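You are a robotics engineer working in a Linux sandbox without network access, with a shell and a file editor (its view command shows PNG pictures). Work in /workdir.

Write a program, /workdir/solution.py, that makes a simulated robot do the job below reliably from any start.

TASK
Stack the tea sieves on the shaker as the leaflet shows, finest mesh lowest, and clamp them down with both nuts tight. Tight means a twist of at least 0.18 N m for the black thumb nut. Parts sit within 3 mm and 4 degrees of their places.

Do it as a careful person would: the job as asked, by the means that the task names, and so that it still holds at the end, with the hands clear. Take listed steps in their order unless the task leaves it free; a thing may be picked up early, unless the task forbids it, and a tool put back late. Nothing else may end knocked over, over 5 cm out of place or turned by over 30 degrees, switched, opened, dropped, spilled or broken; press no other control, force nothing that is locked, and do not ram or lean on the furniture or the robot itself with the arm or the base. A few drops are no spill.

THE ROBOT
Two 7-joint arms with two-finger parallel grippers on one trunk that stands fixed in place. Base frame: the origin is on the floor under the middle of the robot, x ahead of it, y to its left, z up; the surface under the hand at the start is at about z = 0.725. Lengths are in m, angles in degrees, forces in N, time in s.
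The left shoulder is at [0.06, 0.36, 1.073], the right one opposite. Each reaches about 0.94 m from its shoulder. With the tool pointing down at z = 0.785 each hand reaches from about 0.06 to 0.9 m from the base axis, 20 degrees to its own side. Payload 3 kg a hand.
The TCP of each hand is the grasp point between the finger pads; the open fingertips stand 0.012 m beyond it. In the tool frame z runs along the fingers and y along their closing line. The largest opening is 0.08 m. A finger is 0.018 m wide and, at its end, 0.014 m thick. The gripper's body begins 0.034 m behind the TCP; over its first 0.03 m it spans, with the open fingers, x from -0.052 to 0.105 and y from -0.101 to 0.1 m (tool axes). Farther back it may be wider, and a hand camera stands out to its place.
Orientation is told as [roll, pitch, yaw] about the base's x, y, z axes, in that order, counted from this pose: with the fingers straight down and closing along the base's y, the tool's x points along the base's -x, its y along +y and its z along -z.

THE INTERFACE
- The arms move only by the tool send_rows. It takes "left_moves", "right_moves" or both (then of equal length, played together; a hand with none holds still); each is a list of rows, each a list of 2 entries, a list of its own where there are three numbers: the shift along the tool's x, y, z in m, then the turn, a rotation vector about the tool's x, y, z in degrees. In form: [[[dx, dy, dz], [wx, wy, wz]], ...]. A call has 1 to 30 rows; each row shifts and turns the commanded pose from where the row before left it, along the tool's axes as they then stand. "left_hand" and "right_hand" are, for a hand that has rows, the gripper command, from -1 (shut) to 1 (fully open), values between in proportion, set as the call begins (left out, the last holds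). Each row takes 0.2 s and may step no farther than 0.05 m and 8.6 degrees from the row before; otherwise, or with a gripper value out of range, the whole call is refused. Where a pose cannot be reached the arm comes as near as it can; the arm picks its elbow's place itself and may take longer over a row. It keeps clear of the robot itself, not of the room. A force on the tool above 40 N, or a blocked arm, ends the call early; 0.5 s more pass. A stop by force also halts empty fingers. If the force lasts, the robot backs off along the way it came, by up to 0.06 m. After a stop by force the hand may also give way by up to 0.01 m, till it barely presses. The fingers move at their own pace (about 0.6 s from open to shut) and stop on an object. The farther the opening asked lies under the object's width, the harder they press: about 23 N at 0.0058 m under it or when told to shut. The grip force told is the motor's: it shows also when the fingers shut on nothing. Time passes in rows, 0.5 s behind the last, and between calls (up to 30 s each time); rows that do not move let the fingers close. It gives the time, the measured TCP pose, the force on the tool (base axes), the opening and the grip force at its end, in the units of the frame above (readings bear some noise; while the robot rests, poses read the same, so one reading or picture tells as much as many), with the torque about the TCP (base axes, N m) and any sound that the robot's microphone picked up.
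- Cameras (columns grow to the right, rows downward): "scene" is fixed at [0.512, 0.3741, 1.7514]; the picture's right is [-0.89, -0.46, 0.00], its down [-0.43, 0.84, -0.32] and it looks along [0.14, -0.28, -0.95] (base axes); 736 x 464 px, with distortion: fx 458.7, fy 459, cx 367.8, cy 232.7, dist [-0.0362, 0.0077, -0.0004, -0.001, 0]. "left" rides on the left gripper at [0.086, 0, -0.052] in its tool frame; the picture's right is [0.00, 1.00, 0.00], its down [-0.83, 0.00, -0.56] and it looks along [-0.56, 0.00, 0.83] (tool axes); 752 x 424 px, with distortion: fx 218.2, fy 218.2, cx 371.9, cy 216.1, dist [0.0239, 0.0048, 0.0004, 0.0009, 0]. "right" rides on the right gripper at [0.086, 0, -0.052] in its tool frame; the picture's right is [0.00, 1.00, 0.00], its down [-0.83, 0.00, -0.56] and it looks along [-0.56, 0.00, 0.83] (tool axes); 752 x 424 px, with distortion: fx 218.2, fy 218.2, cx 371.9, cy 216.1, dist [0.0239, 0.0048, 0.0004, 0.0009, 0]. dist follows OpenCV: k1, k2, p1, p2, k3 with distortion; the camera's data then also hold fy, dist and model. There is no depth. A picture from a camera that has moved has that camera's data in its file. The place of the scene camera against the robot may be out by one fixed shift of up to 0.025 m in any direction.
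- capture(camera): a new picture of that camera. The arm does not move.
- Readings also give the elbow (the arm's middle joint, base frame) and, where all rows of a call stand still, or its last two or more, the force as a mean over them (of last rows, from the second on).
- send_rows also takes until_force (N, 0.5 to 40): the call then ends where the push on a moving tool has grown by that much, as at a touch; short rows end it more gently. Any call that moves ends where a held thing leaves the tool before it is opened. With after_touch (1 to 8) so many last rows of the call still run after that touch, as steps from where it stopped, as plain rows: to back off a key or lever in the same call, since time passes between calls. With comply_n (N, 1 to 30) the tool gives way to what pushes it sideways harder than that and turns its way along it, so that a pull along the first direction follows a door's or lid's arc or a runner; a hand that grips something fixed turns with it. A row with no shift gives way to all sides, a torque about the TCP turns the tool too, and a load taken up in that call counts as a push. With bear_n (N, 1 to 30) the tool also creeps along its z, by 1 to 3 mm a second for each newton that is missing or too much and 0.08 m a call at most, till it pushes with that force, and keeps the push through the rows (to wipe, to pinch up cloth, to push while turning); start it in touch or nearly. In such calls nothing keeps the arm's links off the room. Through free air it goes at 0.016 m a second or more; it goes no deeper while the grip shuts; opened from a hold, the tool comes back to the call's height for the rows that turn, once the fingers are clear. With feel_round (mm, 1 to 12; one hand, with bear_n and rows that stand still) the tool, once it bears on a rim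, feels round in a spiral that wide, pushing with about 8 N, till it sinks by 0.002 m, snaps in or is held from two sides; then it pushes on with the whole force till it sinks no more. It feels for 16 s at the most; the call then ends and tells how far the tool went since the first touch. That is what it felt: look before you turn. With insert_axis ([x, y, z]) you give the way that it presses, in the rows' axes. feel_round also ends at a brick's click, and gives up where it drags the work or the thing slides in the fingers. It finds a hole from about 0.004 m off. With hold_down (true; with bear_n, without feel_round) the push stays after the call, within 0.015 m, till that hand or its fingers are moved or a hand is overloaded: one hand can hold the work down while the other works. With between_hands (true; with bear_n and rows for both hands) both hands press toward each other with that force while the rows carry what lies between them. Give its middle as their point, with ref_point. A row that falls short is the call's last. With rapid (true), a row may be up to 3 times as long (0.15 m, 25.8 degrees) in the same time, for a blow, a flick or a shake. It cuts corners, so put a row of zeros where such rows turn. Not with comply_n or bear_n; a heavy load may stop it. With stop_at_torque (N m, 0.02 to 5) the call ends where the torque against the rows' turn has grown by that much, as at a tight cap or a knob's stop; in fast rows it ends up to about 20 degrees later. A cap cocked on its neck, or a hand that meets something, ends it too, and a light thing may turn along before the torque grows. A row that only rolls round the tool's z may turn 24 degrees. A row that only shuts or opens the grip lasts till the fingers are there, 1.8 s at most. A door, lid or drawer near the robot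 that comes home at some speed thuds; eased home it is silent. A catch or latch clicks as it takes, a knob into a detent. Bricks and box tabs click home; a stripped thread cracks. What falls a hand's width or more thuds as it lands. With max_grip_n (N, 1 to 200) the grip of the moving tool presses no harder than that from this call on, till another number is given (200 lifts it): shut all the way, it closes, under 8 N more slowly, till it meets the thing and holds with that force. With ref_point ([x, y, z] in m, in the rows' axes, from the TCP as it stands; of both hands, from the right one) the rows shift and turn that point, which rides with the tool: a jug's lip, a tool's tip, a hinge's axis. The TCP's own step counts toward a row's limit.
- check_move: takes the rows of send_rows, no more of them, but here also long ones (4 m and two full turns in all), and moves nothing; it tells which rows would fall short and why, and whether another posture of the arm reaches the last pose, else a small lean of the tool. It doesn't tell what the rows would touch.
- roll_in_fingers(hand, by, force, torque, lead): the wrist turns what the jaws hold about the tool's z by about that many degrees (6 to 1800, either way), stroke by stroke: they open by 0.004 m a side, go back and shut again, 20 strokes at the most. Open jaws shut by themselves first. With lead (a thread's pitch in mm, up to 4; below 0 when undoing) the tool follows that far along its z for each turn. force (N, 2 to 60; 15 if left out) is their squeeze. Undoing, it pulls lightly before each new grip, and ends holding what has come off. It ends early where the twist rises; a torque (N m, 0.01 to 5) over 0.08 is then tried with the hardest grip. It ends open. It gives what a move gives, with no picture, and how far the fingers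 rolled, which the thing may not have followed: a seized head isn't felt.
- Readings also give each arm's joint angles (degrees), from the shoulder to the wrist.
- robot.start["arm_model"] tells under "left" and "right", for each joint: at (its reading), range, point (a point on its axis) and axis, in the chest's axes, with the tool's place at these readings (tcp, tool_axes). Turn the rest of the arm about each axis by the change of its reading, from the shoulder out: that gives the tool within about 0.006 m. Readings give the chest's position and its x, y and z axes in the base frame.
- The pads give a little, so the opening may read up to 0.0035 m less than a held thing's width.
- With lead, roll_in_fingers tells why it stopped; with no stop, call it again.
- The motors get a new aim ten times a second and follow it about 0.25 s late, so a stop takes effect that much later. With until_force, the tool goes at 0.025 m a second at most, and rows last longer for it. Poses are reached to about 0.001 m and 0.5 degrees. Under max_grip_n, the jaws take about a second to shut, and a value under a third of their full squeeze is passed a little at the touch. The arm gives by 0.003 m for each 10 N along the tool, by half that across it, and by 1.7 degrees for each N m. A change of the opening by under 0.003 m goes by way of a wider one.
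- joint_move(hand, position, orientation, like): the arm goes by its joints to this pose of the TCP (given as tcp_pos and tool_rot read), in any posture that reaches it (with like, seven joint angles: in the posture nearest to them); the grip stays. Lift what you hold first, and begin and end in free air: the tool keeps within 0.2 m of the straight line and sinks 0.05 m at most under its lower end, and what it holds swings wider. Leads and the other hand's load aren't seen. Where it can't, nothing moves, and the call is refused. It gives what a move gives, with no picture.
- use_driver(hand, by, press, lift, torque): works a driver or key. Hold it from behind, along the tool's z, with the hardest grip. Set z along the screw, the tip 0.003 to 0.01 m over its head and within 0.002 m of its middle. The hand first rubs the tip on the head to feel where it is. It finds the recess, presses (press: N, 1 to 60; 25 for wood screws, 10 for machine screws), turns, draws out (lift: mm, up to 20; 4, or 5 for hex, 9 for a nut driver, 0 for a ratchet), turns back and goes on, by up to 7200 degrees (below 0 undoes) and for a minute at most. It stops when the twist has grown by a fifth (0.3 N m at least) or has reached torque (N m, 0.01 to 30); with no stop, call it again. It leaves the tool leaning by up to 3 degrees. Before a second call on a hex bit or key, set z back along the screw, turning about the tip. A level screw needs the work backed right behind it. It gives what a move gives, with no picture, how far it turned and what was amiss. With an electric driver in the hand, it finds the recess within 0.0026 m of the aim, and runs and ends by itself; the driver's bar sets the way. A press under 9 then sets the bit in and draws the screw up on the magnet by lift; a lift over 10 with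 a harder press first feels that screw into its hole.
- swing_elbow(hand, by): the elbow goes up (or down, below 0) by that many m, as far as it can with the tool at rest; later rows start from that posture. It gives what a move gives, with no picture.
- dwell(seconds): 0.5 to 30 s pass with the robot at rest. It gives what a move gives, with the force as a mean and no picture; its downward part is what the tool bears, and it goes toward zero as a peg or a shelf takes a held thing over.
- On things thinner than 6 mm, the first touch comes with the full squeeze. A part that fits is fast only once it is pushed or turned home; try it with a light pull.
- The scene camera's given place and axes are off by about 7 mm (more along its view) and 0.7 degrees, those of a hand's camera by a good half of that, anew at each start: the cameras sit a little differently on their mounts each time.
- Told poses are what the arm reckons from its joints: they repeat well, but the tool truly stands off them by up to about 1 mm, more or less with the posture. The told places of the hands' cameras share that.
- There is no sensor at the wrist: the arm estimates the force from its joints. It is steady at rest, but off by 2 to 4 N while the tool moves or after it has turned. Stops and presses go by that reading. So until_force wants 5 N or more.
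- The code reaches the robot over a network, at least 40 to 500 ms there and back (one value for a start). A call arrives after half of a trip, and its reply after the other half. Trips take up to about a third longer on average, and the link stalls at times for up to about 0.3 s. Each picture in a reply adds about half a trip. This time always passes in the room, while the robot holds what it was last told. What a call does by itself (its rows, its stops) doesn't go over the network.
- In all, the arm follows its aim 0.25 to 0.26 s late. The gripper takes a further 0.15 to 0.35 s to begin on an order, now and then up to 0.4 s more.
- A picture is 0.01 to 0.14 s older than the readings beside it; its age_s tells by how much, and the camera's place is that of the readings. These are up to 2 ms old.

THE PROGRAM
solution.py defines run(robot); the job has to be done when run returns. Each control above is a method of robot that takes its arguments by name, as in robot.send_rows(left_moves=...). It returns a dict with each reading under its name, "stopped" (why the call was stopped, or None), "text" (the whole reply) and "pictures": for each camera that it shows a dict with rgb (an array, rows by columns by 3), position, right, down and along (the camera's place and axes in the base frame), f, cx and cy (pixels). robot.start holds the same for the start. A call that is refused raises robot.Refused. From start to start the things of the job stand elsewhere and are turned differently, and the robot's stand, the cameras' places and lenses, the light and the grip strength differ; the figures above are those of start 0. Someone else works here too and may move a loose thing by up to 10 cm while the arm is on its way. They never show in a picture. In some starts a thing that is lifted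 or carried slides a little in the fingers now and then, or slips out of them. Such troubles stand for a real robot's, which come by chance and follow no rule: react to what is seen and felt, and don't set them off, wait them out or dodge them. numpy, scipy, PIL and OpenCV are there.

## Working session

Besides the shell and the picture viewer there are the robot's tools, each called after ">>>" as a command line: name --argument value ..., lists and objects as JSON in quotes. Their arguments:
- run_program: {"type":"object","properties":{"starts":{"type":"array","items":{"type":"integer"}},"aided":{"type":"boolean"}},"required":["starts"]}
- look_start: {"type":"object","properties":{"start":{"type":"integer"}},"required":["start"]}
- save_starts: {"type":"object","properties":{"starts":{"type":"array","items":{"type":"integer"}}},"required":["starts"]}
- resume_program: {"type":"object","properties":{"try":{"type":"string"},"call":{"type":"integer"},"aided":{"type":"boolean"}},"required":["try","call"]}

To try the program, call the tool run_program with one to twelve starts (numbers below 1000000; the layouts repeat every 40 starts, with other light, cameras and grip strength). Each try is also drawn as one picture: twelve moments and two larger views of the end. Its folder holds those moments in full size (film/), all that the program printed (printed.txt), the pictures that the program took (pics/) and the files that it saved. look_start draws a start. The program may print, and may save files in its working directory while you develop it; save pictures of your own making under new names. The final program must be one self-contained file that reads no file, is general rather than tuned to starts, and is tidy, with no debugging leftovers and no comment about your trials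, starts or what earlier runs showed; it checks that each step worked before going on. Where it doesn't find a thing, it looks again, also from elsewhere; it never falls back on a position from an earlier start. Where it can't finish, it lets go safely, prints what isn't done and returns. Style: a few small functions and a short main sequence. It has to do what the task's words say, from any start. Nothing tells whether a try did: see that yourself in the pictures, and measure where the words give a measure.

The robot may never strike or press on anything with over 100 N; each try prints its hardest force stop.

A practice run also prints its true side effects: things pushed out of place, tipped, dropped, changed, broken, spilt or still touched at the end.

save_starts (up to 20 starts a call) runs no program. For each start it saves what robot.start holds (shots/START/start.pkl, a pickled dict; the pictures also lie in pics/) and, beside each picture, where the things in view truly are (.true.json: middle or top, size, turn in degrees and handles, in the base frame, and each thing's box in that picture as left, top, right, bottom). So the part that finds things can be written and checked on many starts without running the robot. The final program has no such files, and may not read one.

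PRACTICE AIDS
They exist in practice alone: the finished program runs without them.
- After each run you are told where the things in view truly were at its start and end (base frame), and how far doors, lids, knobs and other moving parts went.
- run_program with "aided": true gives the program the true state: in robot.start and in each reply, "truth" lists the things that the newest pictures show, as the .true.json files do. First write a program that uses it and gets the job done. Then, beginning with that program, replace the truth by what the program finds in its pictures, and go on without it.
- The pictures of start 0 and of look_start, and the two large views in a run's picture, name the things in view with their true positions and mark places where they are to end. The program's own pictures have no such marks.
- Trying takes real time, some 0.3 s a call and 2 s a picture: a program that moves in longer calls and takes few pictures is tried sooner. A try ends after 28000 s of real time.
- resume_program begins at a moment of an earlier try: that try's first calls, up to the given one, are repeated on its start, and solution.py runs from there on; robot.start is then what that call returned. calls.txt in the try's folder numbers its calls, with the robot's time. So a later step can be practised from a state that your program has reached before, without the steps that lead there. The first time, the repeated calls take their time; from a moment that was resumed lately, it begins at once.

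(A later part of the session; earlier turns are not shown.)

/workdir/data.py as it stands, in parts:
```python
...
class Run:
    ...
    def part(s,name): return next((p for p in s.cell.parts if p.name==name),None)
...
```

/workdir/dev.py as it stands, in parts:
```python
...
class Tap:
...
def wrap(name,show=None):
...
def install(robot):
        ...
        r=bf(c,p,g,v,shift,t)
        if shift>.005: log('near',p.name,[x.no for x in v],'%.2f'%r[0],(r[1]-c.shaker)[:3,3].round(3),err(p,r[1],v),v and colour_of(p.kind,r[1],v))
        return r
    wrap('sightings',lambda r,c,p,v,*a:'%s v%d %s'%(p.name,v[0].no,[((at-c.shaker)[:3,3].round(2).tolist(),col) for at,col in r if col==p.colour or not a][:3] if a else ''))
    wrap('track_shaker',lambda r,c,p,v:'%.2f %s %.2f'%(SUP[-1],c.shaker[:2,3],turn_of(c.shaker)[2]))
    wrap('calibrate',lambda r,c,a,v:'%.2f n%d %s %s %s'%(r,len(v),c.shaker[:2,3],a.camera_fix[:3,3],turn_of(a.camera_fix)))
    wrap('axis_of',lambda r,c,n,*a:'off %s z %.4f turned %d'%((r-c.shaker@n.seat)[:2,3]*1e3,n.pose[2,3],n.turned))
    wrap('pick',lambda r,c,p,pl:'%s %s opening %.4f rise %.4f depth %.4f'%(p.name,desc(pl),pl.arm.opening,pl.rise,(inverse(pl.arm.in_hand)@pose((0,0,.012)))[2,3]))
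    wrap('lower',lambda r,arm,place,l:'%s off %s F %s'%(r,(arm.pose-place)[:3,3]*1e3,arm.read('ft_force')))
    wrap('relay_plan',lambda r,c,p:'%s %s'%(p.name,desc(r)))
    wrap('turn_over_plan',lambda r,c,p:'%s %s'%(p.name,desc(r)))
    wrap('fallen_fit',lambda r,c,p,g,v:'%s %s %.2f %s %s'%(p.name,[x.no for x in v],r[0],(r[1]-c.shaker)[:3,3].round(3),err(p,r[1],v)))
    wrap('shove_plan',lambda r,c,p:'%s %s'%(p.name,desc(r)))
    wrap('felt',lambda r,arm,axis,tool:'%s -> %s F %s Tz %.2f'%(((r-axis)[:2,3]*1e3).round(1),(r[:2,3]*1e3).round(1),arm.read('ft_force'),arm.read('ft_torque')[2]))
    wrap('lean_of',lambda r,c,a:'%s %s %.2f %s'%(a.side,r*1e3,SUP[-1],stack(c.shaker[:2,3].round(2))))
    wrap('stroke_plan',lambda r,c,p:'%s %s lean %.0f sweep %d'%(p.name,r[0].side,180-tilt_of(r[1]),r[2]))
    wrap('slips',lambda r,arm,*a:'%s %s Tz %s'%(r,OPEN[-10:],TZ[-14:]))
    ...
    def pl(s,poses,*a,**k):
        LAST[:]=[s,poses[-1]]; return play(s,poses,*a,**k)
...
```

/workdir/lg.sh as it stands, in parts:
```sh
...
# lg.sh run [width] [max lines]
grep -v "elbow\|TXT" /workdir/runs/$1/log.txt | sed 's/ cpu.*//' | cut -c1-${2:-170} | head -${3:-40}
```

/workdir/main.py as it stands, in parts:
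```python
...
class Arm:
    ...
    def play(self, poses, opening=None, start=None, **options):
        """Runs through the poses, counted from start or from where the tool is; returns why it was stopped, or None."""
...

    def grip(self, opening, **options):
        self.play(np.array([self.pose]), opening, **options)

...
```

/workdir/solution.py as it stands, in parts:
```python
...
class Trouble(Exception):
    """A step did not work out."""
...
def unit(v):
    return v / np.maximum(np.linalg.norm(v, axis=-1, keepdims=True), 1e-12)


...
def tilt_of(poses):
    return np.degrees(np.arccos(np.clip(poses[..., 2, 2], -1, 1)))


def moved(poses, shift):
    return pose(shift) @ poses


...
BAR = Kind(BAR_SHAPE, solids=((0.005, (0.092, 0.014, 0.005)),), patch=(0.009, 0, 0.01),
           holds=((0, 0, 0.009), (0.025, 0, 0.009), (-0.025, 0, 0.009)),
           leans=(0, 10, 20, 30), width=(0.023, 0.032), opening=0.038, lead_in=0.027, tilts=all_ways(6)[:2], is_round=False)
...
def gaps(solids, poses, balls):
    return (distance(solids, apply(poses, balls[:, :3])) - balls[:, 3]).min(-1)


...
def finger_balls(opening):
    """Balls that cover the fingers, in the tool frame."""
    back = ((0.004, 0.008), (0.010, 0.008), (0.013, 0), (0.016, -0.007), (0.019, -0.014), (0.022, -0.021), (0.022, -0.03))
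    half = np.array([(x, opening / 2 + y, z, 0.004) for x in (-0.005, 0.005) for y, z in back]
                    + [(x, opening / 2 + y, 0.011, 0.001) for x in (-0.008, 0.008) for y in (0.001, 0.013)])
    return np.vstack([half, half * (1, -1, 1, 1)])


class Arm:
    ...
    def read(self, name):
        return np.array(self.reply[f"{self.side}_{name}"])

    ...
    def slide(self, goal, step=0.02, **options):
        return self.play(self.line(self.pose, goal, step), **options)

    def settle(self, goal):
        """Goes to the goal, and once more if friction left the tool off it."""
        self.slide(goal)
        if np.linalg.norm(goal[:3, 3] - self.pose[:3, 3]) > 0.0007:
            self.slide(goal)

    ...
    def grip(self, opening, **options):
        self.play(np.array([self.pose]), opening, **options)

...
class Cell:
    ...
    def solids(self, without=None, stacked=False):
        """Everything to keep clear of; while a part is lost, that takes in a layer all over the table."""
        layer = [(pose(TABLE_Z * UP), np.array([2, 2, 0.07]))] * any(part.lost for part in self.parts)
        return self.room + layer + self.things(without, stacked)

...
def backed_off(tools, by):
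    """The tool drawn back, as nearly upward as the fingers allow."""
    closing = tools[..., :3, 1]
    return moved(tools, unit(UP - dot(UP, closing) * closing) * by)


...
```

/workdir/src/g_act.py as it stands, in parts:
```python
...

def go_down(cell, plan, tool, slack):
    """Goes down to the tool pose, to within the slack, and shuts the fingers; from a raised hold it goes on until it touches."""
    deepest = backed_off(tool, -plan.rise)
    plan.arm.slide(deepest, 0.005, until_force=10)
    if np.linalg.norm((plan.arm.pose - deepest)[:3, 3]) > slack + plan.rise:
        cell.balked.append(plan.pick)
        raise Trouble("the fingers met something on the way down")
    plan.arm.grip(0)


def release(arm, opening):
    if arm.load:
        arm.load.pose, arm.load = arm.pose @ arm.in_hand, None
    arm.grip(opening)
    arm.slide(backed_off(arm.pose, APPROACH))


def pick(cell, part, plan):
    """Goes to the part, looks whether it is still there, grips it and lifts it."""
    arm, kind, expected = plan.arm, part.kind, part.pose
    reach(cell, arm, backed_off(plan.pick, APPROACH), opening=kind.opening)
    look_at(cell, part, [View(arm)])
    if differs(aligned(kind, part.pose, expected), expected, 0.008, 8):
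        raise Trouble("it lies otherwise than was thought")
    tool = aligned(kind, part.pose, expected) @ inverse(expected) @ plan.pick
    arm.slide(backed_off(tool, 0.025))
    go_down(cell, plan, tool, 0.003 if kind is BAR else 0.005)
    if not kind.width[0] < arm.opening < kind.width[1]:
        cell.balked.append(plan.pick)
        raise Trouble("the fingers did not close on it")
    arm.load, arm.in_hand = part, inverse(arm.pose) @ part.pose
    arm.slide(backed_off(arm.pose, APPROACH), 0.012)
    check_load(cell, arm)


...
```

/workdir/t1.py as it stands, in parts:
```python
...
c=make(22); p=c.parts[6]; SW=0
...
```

```bash
cd /workdir; cp -r src src_v5; cat runs/045_start286/solution.py; python3 - <<'E'
import re
p='src/g_act.py'; s=open(p).read()
old=s[s.index('def go_down('):s.index('def release(')]
new='''def go_down(cell, plan, tool, slack):
    """Goes down to the tool pose, to within the slack, and shuts the fingers; from a raised hold it goes on until it touches."""
    deepest = backed_off(tool, -plan.rise)
    plan.arm.slide(deepest, 0.002 if plan.rise else 0.005, until_force=10)
    if np.linalg.norm((plan.arm.pose - deepest)[:3, 3]) > slack + plan.rise:
        cell.balked.append(plan.pick)
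        raise Trouble("the fingers met something on the way down")
    plan.arm.grip(0)


def draw_off_edge(cell, bar, plan, tool):
    """Where a finger has landed on the board beside the bar, draws the bar away from that edge and takes the full hold."""
    arm, deepest = plan.arm, backed_off(tool, -plan.rise)
    shifts = np.outer(sorted(np.linspace(-0.02, 0.02, 20), key=abs), unit(tool[:3, 1] * (1, 1, 0)))
    shifts = shifts[gaps(cell.solids(bar)[1:], moved(deepest, shifts), finger_balls(plan.opening)) > 0.003]
    if len(shifts) and (arm.pose - deepest)[2, 3] > 0.003:
        arm.settle(moved(arm.pose, shifts[0]))
        bar.pose = moved(bar.pose, shifts[0])
        arm.grip(plan.opening)
        go_down(cell, plan, moved(tool, shifts[0]), 0.003)


'''
s=s.replace(old,new)
s=s.replace('''    go_down(cell, plan, tool, 0.003 if kind is BAR else 0.005)
''','''    go_down(cell, plan, tool, 0.003 if kind is BAR else 0.005)
    if kind is BAR and tilt_of(part.pose) < 6:
        draw_off_edge(cell, part, plan, tool)
''')
open(p,'w').write(s)
p='dev.py'; s=open(p).read()
s=s.replace("    wrap('lower',","    wrap('go_down',lambda r,c,pl,tool,sl:'short %s op %.4f F %s at %s'%(((pl.arm.pose-backed_off(tool,-pl.rise))[:3,3]*1e3).round(1),pl.arm.opening,pl.arm.read('ft_force'),(pl.arm.pose-c.shaker)[:3,3]))\n    wrap('lower',")
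open(p,'w').write(s)
E
./build.sh; cp runs/045_start286/solution.py solution.py
```

```text
import sys; sys.path.insert(0,'/workdir')
import main, dev
def run(robot):
    main.seat=main.run_down=main.tighten=main.straighten=lambda c,p:None
    main.run(dev.install(robot))
```

>>> run_program --starts '[246,254,256,286,244,259,243,275]' --aided true

```text
start 246: the program ran to its end; ended at 146 s after 82 calls; force stops 1, the hardest at 40 N; side effects: none; picture: runs/046_start246/film.png
truly, at the start (base frame, m): sieve pan middle [0.475, -0.27, 0.752], turned -90.0 degrees; blue sieve middle [0.62, -0.27, 0.752], turned -90.0 degrees; green sieve middle [0.64, 0.361, 0.752], turned -63.0 degrees; yellow sieve middle [0.444, 0.383, 0.752], turned -122.0 degrees; red sieve middle [0.62, -0.14, 0.752], turned -90.0 degrees; sieve lid middle [0.475, -0.135, 0.747], turned -90.0 degrees; clamp bar middle [0.379, -0.159, 0.73], turned -88.0 degrees; black thumb nut middle [0.461, 0.215, 0.741], turned -123.0 degrees; black thumb nut middle [0.672, 0.212, 0.741], turned -167.0 degrees; shaker base middle [0.6, 0.04, 0.854], turned -90.0 degrees; sieve set board middle [0.55, 0.04, 0.729], turned -90.0 degrees; folded teal t-shirt middle [0.574, -0.519, 0.754], turned -89.0 degrees; sieve leaflet middle [0.877, 0.109, 0.858], turned -98.0 degrees; folded teal t-shirt middle [0.591, -0.514, 0.734], turned -91.0 degrees
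truly, at the end (base frame, m): sieve pan middle [0.475, -0.27, 0.752], turned -90.0 degrees; blue sieve middle [0.62, -0.27, 0.752], turned -90.0 degrees; green sieve middle [0.64, 0.361, 0.752], turned -63.0 degrees; yellow sieve middle [0.444, 0.383, 0.752], turned -122.0 degrees; red sieve middle [0.62, -0.14, 0.752], turned -90.0 degrees; sieve lid middle [0.475, -0.135, 0.747], turned -90.0 degrees; clamp bar middle [0.428, 0.042, 0.738], turned -90.0 degrees; black thumb nut middle [0.672, 0.212, 0.741], turned -167.0 degrees
Done: the sieves are stacked and both nuts are tight.

start 254: the program ran to its end; ended at 249 s after 117 calls; force stops 1, the hardest at 40 N; side effects: none; picture: runs/046_start254/film.png
truly, at the start (base frame, m): sieve pan middle [0.675, -0.37, 0.752], turned -90.0 degrees; blue sieve middle [0.82, -0.37, 0.752], turned -90.0 degrees; green sieve middle [0.805, 0.34, 0.749], turned 66.0 degrees; yellow sieve middle [0.657, 0.282, 0.752], turned 3.0 degrees; red sieve middle [0.82, -0.24, 0.752], turned -90.0 degrees; sieve lid middle [0.675, -0.235, 0.747], turned -90.0 degrees; clamp bar middle [0.574, 0.062, 0.73], turned 89.0 degrees; black thumb nut middle [0.63, -0.148, 0.741], turned 20.0 degrees; black thumb nut middle [0.589, 0.192, 0.734], turned -77.0 degrees
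truly, at the end (base frame, m): sieve pan middle [0.675, -0.37, 0.752], turned -90.0 degrees; blue sieve middle [0.82, -0.37, 0.752], turned -90.0 degrees; green sieve middle [0.805, 0.34, 0.749], turned 66.0 degrees; yellow sieve middle [0.657, 0.282, 0.752], turned 3.0 degrees; red sieve middle [0.82, -0.24, 0.752], turned -90.0 degrees; sieve lid middle [0.675, -0.235, 0.747], turned -90.0 degrees; clamp bar middle [0.562, 0.064, 0.73], turned 89.0 degrees; black thumb nut middle [0.63, -0.148, 0.741], turned 20.0 degrees; black thumb nut middle [0.626, -0.058, 0.741], turned -57.0 degrees
clamp bar: it is not in the hand as it should be
clamp bar: it is not where it was
Done: the sieves are stacked and both nuts are tight.

start 256: the program ran to its end; ended at 155 s after 79 calls; force stops 0; side effects: none; picture: runs/046_start256/film.png
truly, at the start (base frame, m): sieve pan middle [0.595, -0.263, 0.752], turned -94.0 degrees; blue sieve middle [0.72, -0.27, 0.752], turned -90.0 degrees; green sieve middle [0.807, 0.36, 0.751], turned -26.0 degrees; yellow sieve middle [0.597, 0.429, 0.75], turned -143.0 degrees; red sieve middle [0.72, -0.14, 0.752], turned -90.0 degrees; sieve lid middle [0.575, -0.135, 0.747], turned -90.0 degrees; clamp bar middle [0.471, 0.026, 0.73], turned 90.0 degrees; black thumb nut middle [0.604, 0.265, 0.741], turned -13.0 degrees; black thumb nut middle [0.518, 0.176, 0.741], turned -28.0 degrees; sieve set board middle [0.65, 0.04, 0.729], turned -90.0 degrees; shaker base middle [0.7, 0.04, 0.854], turned -90.0 degrees; folded teal t-shirt middle [0.674, -0.519, 0.754], turned -89.0 degrees; folded teal t-shirt middle [0.691, -0.514, 0.734], turned -91.0 degrees
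truly, at the end (base frame, m): sieve pan middle [0.595, -0.263, 0.752], turned -94.0 degrees; blue sieve middle [0.72, -0.27, 0.752], turned -90.0 degrees; green sieve middle [0.807, 0.36, 0.751], turned -26.0 degrees; yellow sieve middle [0.597, 0.429, 0.75], turned -143.0 degrees; red sieve middle [0.72, -0.14, 0.752], turned -90.0 degrees; sieve lid middle [0.575, -0.135, 0.747], turned -90.0 degrees; clamp bar middle [0.526, 0.04, 0.738], turned 90.0 degrees; black thumb nut middle [0.604, 0.265, 0.741], turned -13.0 degrees; black thumb nut middle [0.518, 0.176, 0.741], turned -28.0 degrees
Done: the sieves are stacked and both nuts are tight.

start 286: the program ran to its end; ended at 150 s after 82 calls; force stops 0; side effects: none; picture: runs/046_start286/film.png
truly, at the start (base frame, m): sieve pan middle [0.475, -0.27, 0.752], turned -90.0 degrees; blue sieve middle [0.62, -0.27, 0.752], turned -90.0 degrees; green sieve middle [0.64, 0.361, 0.752], turned -63.0 degrees; yellow sieve middle [0.444, 0.383, 0.752], turned -122.0 degrees; red sieve middle [0.62, -0.14, 0.752], turned -90.0 degrees; sieve lid middle [0.475, -0.135, 0.747], turned -90.0 degrees; clamp bar middle [0.379, -0.159, 0.73], turned -88.0 degrees; black thumb nut middle [0.461, 0.215, 0.741], turned -123.0 degrees; black thumb nut middle [0.672, 0.212, 0.741], turned -167.0 degrees; shaker base middle [0.6, 0.04, 0.854], turned -90.0 degrees; sieve set board middle [0.55, 0.04, 0.729], turned -90.0 degrees; sieve leaflet middle [0.877, 0.108, 0.858], turned -98.0 degrees
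truly, at the end (base frame, m): sieve pan middle [0.475, -0.27, 0.752], turned -90.0 degrees; blue sieve middle [0.62, -0.27, 0.752], turned -90.0 degrees; green sieve middle [0.64, 0.361, 0.752], turned -63.0 degrees; yellow sieve middle [0.444, 0.383, 0.752], turned -122.0 degrees; red sieve middle [0.62, -0.14, 0.752], turned -90.0 degrees; sieve lid middle [0.475, -0.135, 0.747], turned -90.0 degrees; clamp bar middle [0.426, 0.04, 0.738], turned -90.0 degrees; black thumb nut middle [0.461, 0.215, 0.741], turned -123.0 degrees; black thumb nut middle [0.672, 0.212, 0.741], turned -167.0 degrees
Done: the sieves are stacked and both nuts are tight.

start 244: the program ran to its end; ended at 135 s after 78 calls; force stops 1, the hardest at 40 N; side effects: none; picture: runs/046_start244/film.png
truly, at the start (base frame, m): sieve pan middle [0.625, -0.37, 0.752], turned -90.0 degrees; blue sieve middle [0.77, -0.37, 0.752], turned -90.0 degrees; green sieve middle [0.862, 0.245, 0.75], turned 3.0 degrees; yellow sieve middle [0.614, 0.321, 0.75], turned 71.0 degrees; red sieve middle [0.77, -0.24, 0.752], turned -90.0 degrees; sieve lid middle [0.625, -0.235, 0.747], turned -90.0 degrees; clamp bar middle [0.526, -0.24, 0.73], turned -89.0 degrees; black thumb nut middle [0.821, 0.126, 0.741], turned -38.0 degrees; black thumb nut middle [0.705, 0.082, 0.741], turned 148.0 degrees; shaker base middle [0.75, -0.06, 0.854], turned -90.0 degrees; sieve set board middle [0.7, -0.06, 0.729], turned -90.0 degrees
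truly, at the end (base frame, m): sieve pan middle [0.625, -0.37, 0.752], turned -90.0 degrees; blue sieve middle [0.77, -0.37, 0.752], turned -90.0 degrees; green sieve middle [0.862, 0.245, 0.75], turned 3.0 degrees; yellow sieve middle [0.614, 0.321, 0.75], turned 71.0 degrees; red sieve middle [0.77, -0.24, 0.752], turned -90.0 degrees; sieve lid middle [0.625, -0.235, 0.747], turned -90.0 degrees; clamp bar middle [0.576, -0.06, 0.738], turned -90.0 degrees; black thumb nut middle [0.821, 0.126, 0.741], turned -38.0 degrees; black thumb nut middle [0.705, 0.082, 0.741], turned 148.0 degrees
Done: the sieves are stacked and both nuts are tight.

start 259: the program ran to its end; ended at 170 s after 81 calls; force stops 0; side effects: none; picture: runs/046_start259/film.png
truly, at the start (base frame, m): sieve pan middle [0.525, -0.32, 0.752], turned -90.0 degrees; blue sieve middle [0.67, -0.32, 0.752], turned -90.0 degrees; green sieve middle [0.742, 0.366, 0.749], turned -53.0 degrees; yellow sieve middle [0.531, 0.175, 0.752], turned -24.0 degrees; red sieve middle [0.67, -0.19, 0.752], turned -90.0 degrees; sieve lid middle [0.478, -0.187, 0.747], turned 92.0 degrees; clamp bar middle [0.515, -0.01, 0.738], turned -90.0 degrees; black thumb nut middle [0.465, -0.025, 0.741], turned -92.0 degrees; black thumb nut middle [0.538, 0.276, 0.741], turned -100.0 degrees; shaker base middle [0.65, -0.01, 0.854], turned -90.0 degrees; sieve set board middle [0.6, -0.01, 0.729], turned -90.0 degrees; sieve leaflet middle [0.886, -0.046, 0.858], turned -95.0 degrees; folded teal t-shirt middle [0.624, -0.569, 0.754], turned -89.0 degrees; folded teal t-shirt middle [0.641, -0.564, 0.734], turned -91.0 degrees
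truly, at the end (base frame, m): sieve pan middle [0.525, -0.32, 0.752], turned -90.0 degrees; blue sieve middle [0.67, -0.32, 0.752], turned -90.0 degrees; green sieve middle [0.742, 0.366, 0.749], turned -53.0 degrees; yellow sieve middle [0.531, 0.175, 0.752], turned -24.0 degrees; red sieve middle [0.67, -0.19, 0.752], turned -90.0 degrees; sieve lid middle [0.478, -0.187, 0.747], turned 92.0 degrees; clamp bar middle [0.617, 0.231, 0.738], turned -90.0 degrees; black thumb nut middle [0.465, -0.025, 0.741], turned -92.0 degrees; black thumb nut middle [0.538, 0.276, 0.741], turned -100.0 degrees
Done: the sieves are stacked and both nuts are tight.

start 243: the program ran to its end; ended at 168 s after 99 calls; force stops 0; side effects: none; picture: runs/046_start243/film.png
truly, at the start (base frame, m): sieve pan middle [0.491, -0.214, 0.752], turned -11.0 degrees; blue sieve middle [0.67, -0.22, 0.752], turned -90.0 degrees; green sieve middle [0.668, 0.475, 0.75], turned 88.0 degrees; yellow sieve middle [0.49, 0.421, 0.752], turned -32.0 degrees; red sieve middle [0.67, -0.09, 0.752], turned -90.0 degrees; sieve lid middle [0.496, -0.08, 0.747], turned 0.0 degrees; clamp bar middle [0.515, 0.09, 0.738], turned -90.0 degrees; black thumb nut middle [0.439, 0.101, 0.736], turned -61.0 degrees; black thumb nut middle [0.46, 0.253, 0.741], turned -91.0 degrees; shaker base middle [0.65, 0.09, 0.854], turned -90.0 degrees; sieve set board middle [0.6, 0.09, 0.729], turned -90.0 degrees; folded teal t-shirt middle [0.624, -0.469, 0.754], turned -89.0 degrees; folded teal t-shirt middle [0.641, -0.464, 0.734], turned -91.0 degrees
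truly, at the end (base frame, m): sieve pan middle [0.491, -0.214, 0.752], turned -11.0 degrees; blue sieve middle [0.67, -0.22, 0.752], turned -90.0 degrees; green sieve middle [0.668, 0.475, 0.75], turned 88.0 degrees; yellow sieve middle [0.49, 0.421, 0.752], turned -32.0 degrees; red sieve middle [0.67, -0.09, 0.752], turned -90.0 degrees; sieve lid middle [0.496, -0.08, 0.747], turned 0.0 degrees; clamp bar middle [0.595, 0.292, 0.738], turned -45.0 degrees; black thumb nut middle [0.514, 0.252, 0.741], turned 62.0 degrees; black thumb nut middle [0.46, 0.253, 0.741], turned -91.0 degrees
Done: the sieves are stacked and both nuts are tight.

start 275: the program ran to its end; ended at 143 s after 79 calls; force stops 0; side effects: none; picture: runs/046_start275/film.png
truly, at the start (base frame, m): sieve pan middle [0.525, -0.37, 0.752], turned -90.0 degrees; blue sieve middle [0.67, -0.37, 0.752], turned -90.0 degrees; green sieve middle [0.737, 0.231, 0.752], turned -84.0 degrees; yellow sieve middle [0.503, 0.322, 0.75], turned -174.0 degrees; red sieve middle [0.67, -0.24, 0.752], turned -90.0 degrees; sieve lid middle [0.525, -0.235, 0.747], turned -90.0 degrees; clamp bar middle [0.515, -0.06, 0.738], turned -90.0 degrees; black thumb nut middle [0.452, -0.079, 0.741], turned -71.0 degrees; black thumb nut middle [0.563, 0.103, 0.741], turned -13.0 degrees; shaker base middle [0.65, -0.06, 0.854], turned -90.0 degrees; sieve set board middle [0.6, -0.06, 0.729], turned -90.0 degrees; sieve leaflet middle [0.914, 0.036, 0.858], turned -88.0 degrees
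truly, at the end (base frame, m): sieve pan middle [0.525, -0.37, 0.752], turned -90.0 degrees; blue sieve middle [0.67, -0.37, 0.752], turned -90.0 degrees; green sieve middle [0.737, 0.231, 0.752], turned -84.0 degrees; yellow sieve middle [0.503, 0.322, 0.75], turned -174.0 degrees; red sieve middle [0.67, -0.24, 0.752], turned -90.0 degrees; sieve lid middle [0.525, -0.235, 0.747], turned -90.0 degrees; clamp bar middle [0.497, 0.103, 0.738], turned -90.0 degrees; black thumb nut middle [0.452, -0.079, 0.741], turned -71.0 degrees; black thumb nut middle [0.563, 0.103, 0.741], turned -13.0 degrees
Done: the sieves are stacked and both nuts are tight.
```

```bash
cd /workdir; for s in 246 254 256 286 244 259 243 275; do echo == $s; grep -v "elbow\|TXT\|<lambda>\|track_sh" runs/046_start$s/log.txt | sed 's/ cpu.*//' | grep -A22 "relay_plan clamp" | grep "go_down\|STOP\|!!\|check_load\|\] pick" | cut -c1-190 | head -12; done
```

```text
== 246
[64 t122 r162] go_down short [-0.2  0.   8.8] op 0.0274 F [0.9 1.2 0.4] at [-0.2228 -0.1995 -0.0224]
[68 t127 r167] go_down short [-0.7 -0.2  0.7] op 0.0278 F [-1.8  1.   2.7] at [-0.2391 -0.2004 -0.0305]
[71 t129 r173] spot clamp bar v14 ['pick', 'check_load'] 0.66 err [-1.4 -0.4 -0.8] tilt 0.1/0 moved [-1.8 -1.1  0.3]
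[71 t129 r173] pick clamp bar l c3.3 t0/0 goal [0.427 0.041 0.732] opening 0.0278 rise 0.0065 depth 0.0024
[75 t134 r181] spot clamp bar v15 ['put', 'check_load'] 0.65 err [-0.4 -0.4 -0.9] tilt 0.4/0 moved [ 0.4 -0.6  0.2]
[77 t138 r187]   STOP send_rows stopped in row 9 (left hand): the force on the tool passed its limit at 40 N (the readings are from after the 
== 254
[80 t171 r208] go_down short [-0.3  0.7  9.2] op 0.0277 F [ 1.1 -0.2  0.7] at [-0.2258  0.1214 -0.0218]
[84 t178 r216]   STOP send_rows stopped in row 1 (left hand): the force on the tool passed its limit at 40 N (the readings are from after the 
[84 t178 r216] go_down short [ 0.4 -0.1  1.6] op 0.0281 F [-0.4 -1.2  0.2] at [-0.2367  0.1208 -0.0294]
[87 t181 r222] spot clamp bar v18 ['pick', 'check_load'] 0.48 err [ 6.3 -4.4 39.7] tilt 1.5/0 moved [ 6.2 -0.7  5.7]
[87 t181 r222] pick clamp bar l c2.9 t1/0 goal [0.705 0.1   0.732] opening 0.0295 rise 0.0065 depth -0.0021
[91 t188 r229] spot clamp bar v19 ['put', 'check_load'] 0.16 None moved None
[91 t188 r229] !! it is not in the hand as it should be | left off [-0.3  0.2 -0.2] rot [0.1 0.  0.2] F [-1.4 -3.7  2.7] op 0.0295 room 0.092 None [27.6 47.7 -6.2 89.3  7.1 43.9 17.7]
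[97 t199 r244] !! it is not where it was | left off [-0.5  0.1  0.4] rot [ 0.1 -0.2  0. ] F [ 1.4  3.9 -1.7] op 0.0378 room 0.083 None [ 20.5  46.9   2.4  86.7  -2.6  46.3 -21.1]
== 256
[61 t127 r164] go_down short [-0.6 -0.   7.6] op 0.0276 F [ 0.4 -1.7  0. ] at [-0.2297 -0.0127 -0.023 ]
[65 t133 r171] go_down short [-0.1  0.5 -0.3] op 0.0277 F [ 0.  -1.1 -0.1] at [-0.2365 -0.0122 -0.0309]
[68 t136 r178] spot clamp bar v14 ['pick', 'check_load'] 0.66 err [ 0.8  0.9 -0.4] tilt 0.3/180 moved [ 1.  -0.3  0.2]
[68 t136 r178] pick clamp bar l c2.7 t1/0 goal [0.527 0.04  0.732] opening 0.0277 rise 0.0065 depth 0.0015
[71 t139 r184] spot clamp bar v15 ['put', 'check_load'] 0.71 err [ 0.3  0.1 -0.2] tilt 0.5/179 moved [-0.2 -0.1  0.3]
== 286
[64 t126 r171] go_down short [0.6 0.1 8.3] op 0.0276 F [ 1.3  1.3 -0.2] at [-0.222  -0.1986 -0.0224]
[68 t131 r177] go_down short [ 0.3 -0.1  0.3] op 0.0278 F [ 0.3  1.4 -0.2] at [-0.2381 -0.1995 -0.0304]
[71 t133 r182] spot clamp bar v14 ['pick', 'check_load'] 0.62 err [-1.4  0.3 -0.7] tilt 0.1/0 moved [-0.5 -0.4 -0.4]
[71 t133 r182] pick clamp bar l c2.9 t0/0 goal [0.426 0.041 0.732] opening 0.0278 rise 0.0065 depth 0.0028
[75 t138 r190] spot clamp bar v15 ['put', 'check_load'] 0.65 err [-0.6 -0.1 -1.6] tilt 0.2/0 moved [ 0.2  0.1 -0. ]
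== 244
[59 t110 r155] go_down short [ 0.1 -0.1  8. ] op 0.0276 F [ 2.5 -1.8  0.1] at [-0.2239 -0.18   -0.0227]
[63 t115 r160]   STOP send_rows stopped in row 1 (right hand): the force on the tool passed its limit at 40 N (the readings are from after the
[63 t115 r160] go_down short [-0.5 -0.1  0.1] op 0.0278 F [-2.6  0.5  2.1] at [-0.2382 -0.1803 -0.0306]
[66 t117 r166] spot clamp bar v14 ['pick', 'check_load'] 0.68 err [-0.7  1.1 -0.6] tilt 0.3/0 moved [-0.9 -0.3  0.5]
[66 t117 r166] pick clamp bar r c2.9 t0/0 goal [ 0.575 -0.059  0.732] opening 0.0278 rise 0.0065 depth 0.0016
[70 t122 r173] spot clamp bar v15 ['put', 'check_load'] 0.61 err [-0.7  0.3 -0.2] tilt 0.6/0 moved [-0.  -0.1  0.1]
== 259
[65 t144 r175] go_down short [ 0.2 -0.6 -0.2] op 0.0276 F [-0.4 -0.7  0.5] at [-0.136   0.0237 -0.022 ]
[68 t147 r181] spot clamp bar v14 ['pick', 'check_load'] 0.64 err [-0.8 -0.5 -1. ] tilt 0.2/0 moved [-0.6 -1.1 -0.8]
[68 t147 r181] pick clamp bar l c2.2 t0/0 goal [0.616 0.231 0.732] opening 0.0276 rise 0.0065 depth 0.0027
[74 t156 r194] spot clamp bar v15 ['put', 'check_load'] 0.66 err [ 0.  -1.  -0.3] tilt 0.5/0 moved [ 0.2  0.3 -0.3]
== 243
[83 t146 r205] go_down short [-0.4  0.1 -0.1] op 0.0277 F [-0.7  0.6  2. ] at [-0.1345 -0.0004 -0.0224]
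[86 t148 r210] spot clamp bar v18 ['pick', 'check_load'] 0.66 err [ 0.  -0.  -0.3] tilt 0.4/0 moved [-0.3  0.2 -0.1]
[86 t148 r210] pick clamp bar l c1.4 t0/0 goal [0.595 0.291 0.732] opening 0.0277 rise 0.0065 depth 0.0020
[91 t155 r223] spot clamp bar v19 ['put', 'check_load'] 0.62 err [-0.7 -0.6 -1.1] tilt 0.1/1 moved [-1.1 -0.8  0.2]
== 275
[65 t125 r159] go_down short [ 0.7 -0.7  0. ] op 0.0277 F [-1.3  0.8  2.2] at [-0.1361 -0.0026 -0.0224]
[68 t128 r165] spot clamp bar v14 ['pick', 'check_load'] 0.64 err [-1.3 -1.5 -0.8] tilt 0.2/0 moved [ 0.  -0.2 -0.1]
[68 t128 r165] pick clamp bar l c1.4 t0/0 goal [0.497 0.101 0.732] opening 0.0277 rise 0.0065 depth 0.0021
[71 t131 r170] spot clamp bar v15 ['put', 'check_load'] 0.60 err [-0.6 -1.2 -0.3] tilt 0.5/0 moved [ 0.  -0.3  0.1]
```

```bash
cd /workdir; sed -n 78,87p runs/046_start254/calls.txt | tr '\n' ';'; echo; grep "^\[8[0-5] " runs/046_start254/log.txt | cut -c1-330; echo;  sed -n 58,65p runs/046_start244/calls.txt | tr '\n' ';'; echo; grep "^\[7[5-9] " runs/046_start246/log.txt | cut -c1-330; grep -h "STOP.*40 N" runs/04[3-6]*/log.txt | wc -l; grep -c "STOP.*40 N" runs/0[34]*/log.txt | grep -v ":0"
```

```text
78 164.3 s send_rows;79 168.3 s send_rows;80 170.7 s send_rows;81 172.0 s send_rows;82 174.1 s send_rows;83 176.1 s send_rows;84 177.5 s send_rows;85 179.1 s send_rows;86 180.6 s dwell;87 181.1 s capture;
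[80 t171 r208] go_down short [-0.3  0.7  9.2] op 0.0277 F [ 1.1 -0.2  0.7] at [-0.2258  0.1214 -0.0218] cpu 0.0
[84 t178 r216]   STOP send_rows stopped in row 1 (left hand): the force on the tool passed its limit at 40 N (the readings are from after the 
[84 t178 r216] go_down short [ 0.4 -0.1  1.6] op 0.0281 F [-0.4 -1.2  0.2] at [-0.2367  0.1208 -0.0294] cpu 0.0

58 109.0 s send_rows;59 110.0 s send_rows;60 110.8 s send_rows;61 112.3 s send_rows;62 113.9 s send_rows;63 115.0 s send_rows;64 116.2 s send_rows;65 117.3 s dwell;
[75 t134 r181] spot clamp bar v15 ['put', 'check_load'] 0.65 err [-0.4 -0.4 -0.9] tilt 0.4/0 moved [ 0.4 -0.6  0.2] cpu 0.1
[75 t134 r181] track_shaker 0.00 [0.6007 0.0413] -0.12 cpu 0.0
[77 t138 r187]   STOP send_rows stopped in row 9 (left hand): the force on the tool passed its limit at 40 N (the readings are from after the 
[77 t138 r187] lower True off [ 0.471   0.2979 -0.7881] F [-0.5  2.  -0.8] cpu 0.0
6
runs/030_start81/log.txt:1
runs/030_start86/log.txt:1
runs/032_start138/log.txt:1
runs/043_start206/log.txt:2
runs/045_start286/log.txt:1
runs/046_start244/log.txt:1
runs/046_start246/log.txt:1
runs/046_start254/log.txt:1
```

```bash
cd /workdir; python3 - <<'E'
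p='src/g_act.py'; s=open(p).read()
old=s[s.index('def go_down('):s.index('def release(')]
new='''def go_down(cell, plan, tool, slack):
    """Goes down to the tool pose, to within the slack, and shuts the fingers; from a raised hold it goes on until it touches."""
    arm, deepest = plan.arm, backed_off(tool, -plan.rise)
    arm.slide(deepest, 0.002 if plan.rise else 0.005, until_force=10)
    if np.linalg.norm((arm.pose - deepest)[:3, 3]) > slack + plan.rise or arm.grip(0):
        cell.balked.append(plan.pick)
        raise Trouble("the fingers met something beside it")


def draw_off_edge(cell, bar, plan, tool):
    """Where a finger has landed on the board beside the bar, draws the bar away from that edge and takes a deeper hold."""
    arm, deeper, opening = plan.arm, backed_off(tool, 0.002 - plan.rise), 0.033
    shifts = np.outer(sorted(np.linspace(-0.02, 0.02, 40), key=abs), unit(tool[:3, 1] * (1, 1, 0)))
    shifts = shifts[gaps(cell.solids(bar)[1:], moved(deeper, shifts), finger_balls(opening)) > 0.002]
    if len(shifts) and (arm.pose - deeper)[2, 3] > 0.0015:
        arm.settle(moved(arm.pose, shifts[0]))
        bar.pose = moved(bar.pose, shifts[0])
        arm.grip(opening)
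        go_down(cell, plan, moved(backed_off(tool, 0.002), shifts[0]), 0.003)


'''
s=s.replace(old,new)
open(p,'w').write(s)
p='src/c_arm.py'; s=open(p).read()
s=s.replace('''    def grip(self, opening, **options):
        self.play(np.array([self.pose]), opening, **options)''','''    def grip(self, opening):
        return self.play(np.array([self.pose]), opening)''')
open(p,'w').write(s)
E
./build.sh; grep -n "\.grip(" main.py
```

```text
986:        arm.grip(opening)
1110:    if np.linalg.norm((arm.pose - deepest)[:3, 3]) > slack + plan.rise or arm.grip(0):
1123:        arm.grip(opening)
1130:    arm.grip(opening)
1222:                arm.grip(arm.opening + 0.012)
1255:    giver.grip(NUT.opening)
1379:    arm.grip(0)
1395:        arm.grip(NUT.opening)
```

>>> run_program --starts '[246,254,244,276,294,284]' --aided true

```text
start 246: the program ran to its end; ended at 143 s after 83 calls; force stops 0; side effects: none; picture: runs/047_start246/film.png
truly, at the start (base frame, m): sieve pan middle [0.475, -0.27, 0.752], turned -90.0 degrees; blue sieve middle [0.62, -0.27, 0.752], turned -90.0 degrees; green sieve middle [0.64, 0.361, 0.752], turned -63.0 degrees; yellow sieve middle [0.444, 0.383, 0.752], turned -122.0 degrees; red sieve middle [0.62, -0.14, 0.752], turned -90.0 degrees; sieve lid middle [0.475, -0.135, 0.747], turned -90.0 degrees; clamp bar middle [0.379, -0.159, 0.73], turned -88.0 degrees; black thumb nut middle [0.461, 0.215, 0.741], turned -123.0 degrees; black thumb nut middle [0.672, 0.212, 0.741], turned -167.0 degrees; shaker base middle [0.6, 0.04, 0.854], turned -90.0 degrees; sieve set board middle [0.55, 0.04, 0.729], turned -90.0 degrees; folded teal t-shirt middle [0.574, -0.519, 0.754], turned -89.0 degrees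; sieve leaflet middle [0.877, 0.109, 0.858], turned -98.0 degrees; folded teal t-shirt middle [0.591, -0.514, 0.734], turned -91.0 degrees
truly, at the end (base frame, m): sieve pan middle [0.475, -0.27, 0.752], turned -90.0 degrees; blue sieve middle [0.62, -0.27, 0.752], turned -90.0 degrees; green sieve middle [0.64, 0.361, 0.752], turned -63.0 degrees; yellow sieve middle [0.444, 0.383, 0.752], turned -122.0 degrees; red sieve middle [0.62, -0.14, 0.752], turned -90.0 degrees; sieve lid middle [0.475, -0.135, 0.747], turned -90.0 degrees; clamp bar middle [0.507, 0.241, 0.738], turned -45.0 degrees; black thumb nut middle [0.461, 0.215, 0.741], turned -123.0 degrees; black thumb nut middle [0.672, 0.212, 0.741], turned -167.0 degrees
Done: the sieves are stacked and both nuts are tight.

start 254: the program ran to its end; ended at 229 s after 111 calls; force stops 0; side effects: none; picture: runs/047_start254/film.png
truly, at the start (base frame, m): sieve pan middle [0.675, -0.37, 0.752], turned -90.0 degrees; blue sieve middle [0.82, -0.37, 0.752], turned -90.0 degrees; green sieve middle [0.805, 0.34, 0.749], turned 66.0 degrees; yellow sieve middle [0.657, 0.282, 0.752], turned 3.0 degrees; red sieve middle [0.82, -0.24, 0.752], turned -90.0 degrees; sieve lid middle [0.675, -0.235, 0.747], turned -90.0 degrees; clamp bar middle [0.574, 0.062, 0.73], turned 89.0 degrees; black thumb nut middle [0.63, -0.148, 0.741], turned 20.0 degrees; black thumb nut middle [0.589, 0.192, 0.734], turned -77.0 degrees
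truly, at the end (base frame, m): sieve pan middle [0.675, -0.37, 0.752], turned -90.0 degrees; blue sieve middle [0.82, -0.37, 0.752], turned -90.0 degrees; green sieve middle [0.805, 0.34, 0.749], turned 66.0 degrees; yellow sieve middle [0.657, 0.282, 0.752], turned 3.0 degrees; red sieve middle [0.82, -0.24, 0.752], turned -90.0 degrees; sieve lid middle [0.675, -0.235, 0.747], turned -90.0 degrees; clamp bar middle [0.705, 0.1, 0.738], turned 0.0 degrees; black thumb nut middle [0.63, -0.148, 0.741], turned 20.0 degrees; black thumb nut middle [0.626, -0.059, 0.741], turned -59.0 degrees
clamp bar: the fingers met something beside it
Done: the sieves are stacked and both nuts are tight.

start 244: the program ran to its end; ended at 162 s after 88 calls; force stops 0; side effects: none; picture: runs/047_start244/film.png
truly, at the start (base frame, m): sieve pan middle [0.625, -0.37, 0.752], turned -90.0 degrees; blue sieve middle [0.77, -0.37, 0.752], turned -90.0 degrees; green sieve middle [0.862, 0.245, 0.75], turned 3.0 degrees; yellow sieve middle [0.614, 0.321, 0.75], turned 71.0 degrees; red sieve middle [0.77, -0.24, 0.752], turned -90.0 degrees; sieve lid middle [0.625, -0.235, 0.747], turned -90.0 degrees; clamp bar middle [0.526, -0.24, 0.73], turned -89.0 degrees; black thumb nut middle [0.821, 0.126, 0.741], turned -38.0 degrees; black thumb nut middle [0.705, 0.082, 0.741], turned 148.0 degrees; shaker base middle [0.75, -0.06, 0.854], turned -90.0 degrees; sieve set board middle [0.7, -0.06, 0.729], turned -90.0 degrees
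truly, at the end (base frame, m): sieve pan middle [0.625, -0.37, 0.752], turned -90.0 degrees; blue sieve middle [0.77, -0.37, 0.752], turned -90.0 degrees; green sieve middle [0.862, 0.245, 0.75], turned 3.0 degrees; yellow sieve middle [0.614, 0.321, 0.75], turned 71.0 degrees; red sieve middle [0.77, -0.24, 0.752], turned -90.0 degrees; sieve lid middle [0.625, -0.235, 0.747], turned -90.0 degrees; clamp bar middle [0.519, -0.24, 0.73], turned -87.0 degrees; black thumb nut middle [0.821, 0.126, 0.741], turned -38.0 degrees; black thumb nut middle [0.705, 0.082, 0.741], turned 148.0 degrees
clamp bar: it slipped out of the fingers
Done: the sieves are stacked and both nuts are tight.

start 276: the program ran to its end; ended at 126 s after 78 calls; force stops 0; side effects: none; picture: runs/047_start276/film.png
truly, at the start (base frame, m): sieve pan middle [0.675, -0.27, 0.752], turned -90.0 degrees; blue sieve middle [0.82, -0.27, 0.752], turned -90.0 degrees; green sieve middle [0.811, 0.32, 0.752], turned 75.0 degrees; yellow sieve middle [0.631, 0.37, 0.752], turned 125.0 degrees; red sieve middle [0.82, -0.14, 0.752], turned -90.0 degrees; sieve lid middle [0.675, -0.135, 0.747], turned -90.0 degrees; clamp bar middle [0.571, 0.023, 0.73], turned 90.0 degrees; black thumb nut middle [0.642, 0.247, 0.741], turned 116.0 degrees; black thumb nut middle [0.688, 0.063, 0.741], turned 118.0 degrees; folded teal t-shirt middle [0.774, -0.519, 0.754], turned -89.0 degrees; folded teal t-shirt middle [0.791, -0.514, 0.734], turned -91.0 degrees
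truly, at the end (base frame, m): sieve pan middle [0.675, -0.27, 0.752], turned -90.0 degrees; blue sieve middle [0.82, -0.27, 0.752], turned -90.0 degrees; green sieve middle [0.811, 0.32, 0.752], turned 75.0 degrees; yellow sieve middle [0.631, 0.37, 0.752], turned 125.0 degrees; red sieve middle [0.82, -0.14, 0.752], turned -90.0 degrees; sieve lid middle [0.675, -0.135, 0.747], turned -90.0 degrees; clamp bar middle [0.686, 0.201, 0.738], turned 45.0 degrees; black thumb nut middle [0.642, 0.247, 0.741], turned 116.0 degrees; black thumb nut middle [0.688, 0.063, 0.741], turned 118.0 degrees
Done: the sieves are stacked and both nuts are tight.

start 294: the program ran to its end; ended at 181 s after 97 calls; force stops 0; side effects: none; picture: runs/047_start294/film.png
truly, at the start (base frame, m): sieve pan middle [0.675, -0.37, 0.752], turned -90.0 degrees; blue sieve middle [0.82, -0.37, 0.752], turned -90.0 degrees; green sieve middle [0.805, 0.34, 0.749], turned 66.0 degrees; yellow sieve middle [0.657, 0.282, 0.752], turned 3.0 degrees; red sieve middle [0.82, -0.24, 0.752], turned -90.0 degrees; sieve lid middle [0.675, -0.235, 0.747], turned -90.0 degrees; clamp bar middle [0.574, 0.062, 0.73], turned 89.0 degrees; black thumb nut middle [0.63, -0.148, 0.741], turned 20.0 degrees; black thumb nut middle [0.589, 0.192, 0.734], turned -77.0 degrees; sieve set board middle [0.75, -0.06, 0.729], turned -90.0 degrees; shaker base middle [0.8, -0.06, 0.854], turned -90.0 degrees
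truly, at the end (base frame, m): sieve pan middle [0.675, -0.37, 0.752], turned -90.0 degrees; blue sieve middle [0.82, -0.37, 0.752], turned -90.0 degrees; green sieve middle [0.805, 0.34, 0.749], turned 66.0 degrees; yellow sieve middle [0.657, 0.282, 0.752], turned 3.0 degrees; red sieve middle [0.82, -0.24, 0.752], turned -90.0 degrees; sieve lid middle [0.675, -0.235, 0.747], turned -90.0 degrees; clamp bar middle [0.705, 0.1, 0.738], turned -180.0 degrees; black thumb nut middle [0.63, -0.148, 0.741], turned 20.0 degrees; black thumb nut middle [0.625, -0.06, 0.741], turned -37.0 degrees
Done: the sieves are stacked and both nuts are tight.

start 284: the program ran to its end; ended at 130 s after 77 calls; force stops 0; side effects: none; picture: runs/047_start284/film.png
truly, at the start (base frame, m): sieve pan middle [0.625, -0.37, 0.752], turned -90.0 degrees; blue sieve middle [0.77, -0.37, 0.752], turned -90.0 degrees; green sieve middle [0.862, 0.245, 0.75], turned 3.0 degrees; yellow sieve middle [0.614, 0.321, 0.75], turned 71.0 degrees; red sieve middle [0.77, -0.24, 0.752], turned -90.0 degrees; sieve lid middle [0.625, -0.235, 0.747], turned -90.0 degrees; clamp bar middle [0.526, -0.24, 0.73], turned -89.0 degrees; black thumb nut middle [0.821, 0.126, 0.741], turned -38.0 degrees; black thumb nut middle [0.705, 0.082, 0.741], turned 148.0 degrees; shaker base middle [0.75, -0.06, 0.854], turned -90.0 degrees; sieve set board middle [0.7, -0.06, 0.729], turned -90.0 degrees; folded teal t-shirt middle [0.724, -0.619, 0.754], turned -89.0 degrees
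truly, at the end (base frame, m): sieve pan middle [0.625, -0.37, 0.752], turned -90.0 degrees; blue sieve middle [0.77, -0.37, 0.752], turned -90.0 degrees; green sieve middle [0.862, 0.245, 0.75], turned 3.0 degrees; yellow sieve middle [0.614, 0.321, 0.75], turned 71.0 degrees; red sieve middle [0.77, -0.24, 0.752], turned -90.0 degrees; sieve lid middle [0.625, -0.235, 0.747], turned -90.0 degrees; clamp bar middle [0.577, -0.06, 0.738], turned -89.0 degrees; black thumb nut middle [0.821, 0.126, 0.741], turned -38.0 degrees; black thumb nut middle [0.705, 0.082, 0.741], turned 148.0 degrees
Done: the sieves are stacked and both nuts are tight.
```

```bash
cd /workdir; for s in 246 254 244 276 294 284; do echo == $s; grep -v "elbow\|TXT\|<lambda>\|track_sh" runs/047_start$s/log.txt | sed 's/ cpu.*//' | grep -A22 "relay_plan clamp" | grep "go_down\|STOP\|!!\|'pick'\|\] pick" | cut -c1-190 | head -12; done
```

```text
== 246
[61 t112 r144] spot clamp bar v13 ['lay_ready', 'pick'] 0.68 err [-1.   0.3 -1.1] tilt 0.2/0 moved [-1.3 -1.  -0.5]
[64 t118 r152] go_down short [ 1.1 -0.5  8.4] op 0.0274 F [-0.7  0.1 -0.7] at [-0.2215 -0.2006 -0.0226]
[69 t123 r159] go_down short [-0.8 -0.2  0.2] op 0.0278 F [-0.3 -1.5 -0.1] at [-0.2352 -0.2007 -0.0288]
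[72 t126 r165] spot clamp bar v14 ['pick', 'check_load'] 0.68 err [-0.9 -0.4 -1.5] tilt 0.2/0 moved [-2.1 -0.3 -0. ]
[72 t126 r165] pick clamp bar l c3.3 t0/0 goal [0.507 0.241 0.732] opening 0.0278 rise 0.0065 depth 0.0043
== 254
[77 t159 r196] spot clamp bar v17 ['lay_ready', 'pick'] 0.70 err [-0.5 -2.1 -1.3] tilt 1.0/0 moved [-0.3  0.5 -0.4]
[79 t165 r203] !! the fingers met something beside it | left off [1.  0.1 9.7] rot [ 0.2 -0.1 -0.2] F [ 0.6  0.1 -0.8] op 0.0382 room 0.108 stopped in row 15 (left hand): the force on the to
[89 t186 r226] spot clamp bar v19 ['lay_ready', 'pick'] 0.71 err [-0.8  0.5 -0.9] tilt 0.4/0 moved [-0.7  3.1 -0. ]
[92 t194 r235] go_down short [0.2 0.9 7.9] op 0.0274 F [-0.3  1.9  0.2] at [-0.2265  0.0988 -0.023 ]
[97 t201 r245] go_down short [ 0.3  0.1 -0.5] op 0.0277 F [-0.9  0.2  1.1] at [-0.232   0.0981 -0.0294]
[100 t204 r252] spot clamp bar v20 ['pick', 'check_load'] 0.73 err [-0.8  0.3  0.1] tilt 0.4/0 moved [-0.1 -0.1  0.7]
[100 t204 r252] pick clamp bar r c3.5 t1/0 goal [0.705 0.1   0.732] opening 0.0277 rise 0.0065 depth 0.0028
== 244
[57 t106 r130] spot clamp bar v13 ['lay_ready', 'pick'] 0.69 err [-0.6  1.1 -0.9] tilt 0.2/0 moved [ 0.1  0.1 -0.6]
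[60 t112 r137] go_down short [-0.6  0.7  8. ] op 0.0276 F [-0.5 -0.5 -1.1] at [-0.2247 -0.1793 -0.0228]
[64 t116 r143] go_down short [-0.3  0.3 -0.5] op 0.0278 F [-1.9 -0.3  1.4] at [-0.2332 -0.1798 -0.0293]
[65 t117 r144] !! it slipped out of the fingers | right off [-0.4 -0.9 -0.4] rot [0. 0. 0.] F [-0.1 -0.2  0. ] op 0.0000 room 0.073 None [-14.6  26.8  23.9 139.1 -32.9  19.3 -52.6]
== 276
[56 t96 r118] spot clamp bar v13 ['lay_ready', 'pick'] 0.70 err [ 0.  -0.1 -1.2] tilt 0.1/0 moved [-0.2 -0.7 -0.6]
[59 t102 r128] go_down short [0.2 0.6 8.6] op 0.0276 F [-0.2  0.8  1.5] at [-0.2288 -0.0167 -0.0225]
[63 t106 r133] go_down short [ 0.  -0.  -0.5] op 0.0278 F [-1.4 -0.5  1.1] at [-0.2325 -0.0173 -0.0296]
[66 t109 r139] spot clamp bar v14 ['pick', 'check_load'] 0.61 err [ 0.9 -0.1 -0.7] tilt 0.0/0 moved [ 0.7 -0.9  0.3]
[66 t109 r139] pick clamp bar l c2.8 t0/0 goal [0.686 0.2   0.732] opening 0.0278 rise 0.0065 depth 0.0032
== 294
[75 t144 r172] spot clamp bar v17 ['lay_ready', 'pick'] 0.68 err [ 0.7 -1.2 -0.7] tilt 0.3/0 moved [-0.  -0.6 -0.5]
[78 t151 r183] go_down short [ 0.6 -0.6  7.9] op 0.0276 F [-2.6 -0.9 -0.4] at [-0.2245  0.1211 -0.0227]
[83 t157 r191] go_down short [ 0.3 -0.6 -0.1] op 0.0278 F [-1.8 -0.3  2.9] at [-0.2325  0.1212 -0.0287]
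[86 t160 r197] spot clamp bar v18 ['pick', 'check_load'] 0.61 err [ 1.  -0.4  0.2] tilt 0.6/0 moved [1.2 1.5 0.8]
[86 t160 r197] pick clamp bar l c2.2 t0/0 goal [0.706 0.099 0.732] opening 0.0278 rise 0.0065 depth 0.0030
== 284
[54 t100 r124] spot clamp bar v13 ['lay_ready', 'pick'] 0.73 err [-0.4  1.1 -1.1] tilt 0.2/0 moved [-0.3  0.6 -0.5]
[57 t106 r133] go_down short [0.2 0.4 8.2] op 0.0274 F [ 0.7 -0.2  1.3] at [-0.2238 -0.1789 -0.0228]
[62 t111 r140] go_down short [-0.8  0.1  0.6] op 0.0278 F [0.1 0.3 1.2] at [-0.2335 -0.1794 -0.0284]
[65 t113 r145] spot clamp bar v14 ['pick', 'check_load'] 0.73 err [-0.9  0.6 -1.3] tilt 0.7/1 moved [-1.2  0.3  0.3]
[65 t113 r145] pick clamp bar r c3.3 t0/0 goal [ 0.576 -0.06   0.732] opening 0.0278 rise 0.0065 depth 0.0043
```

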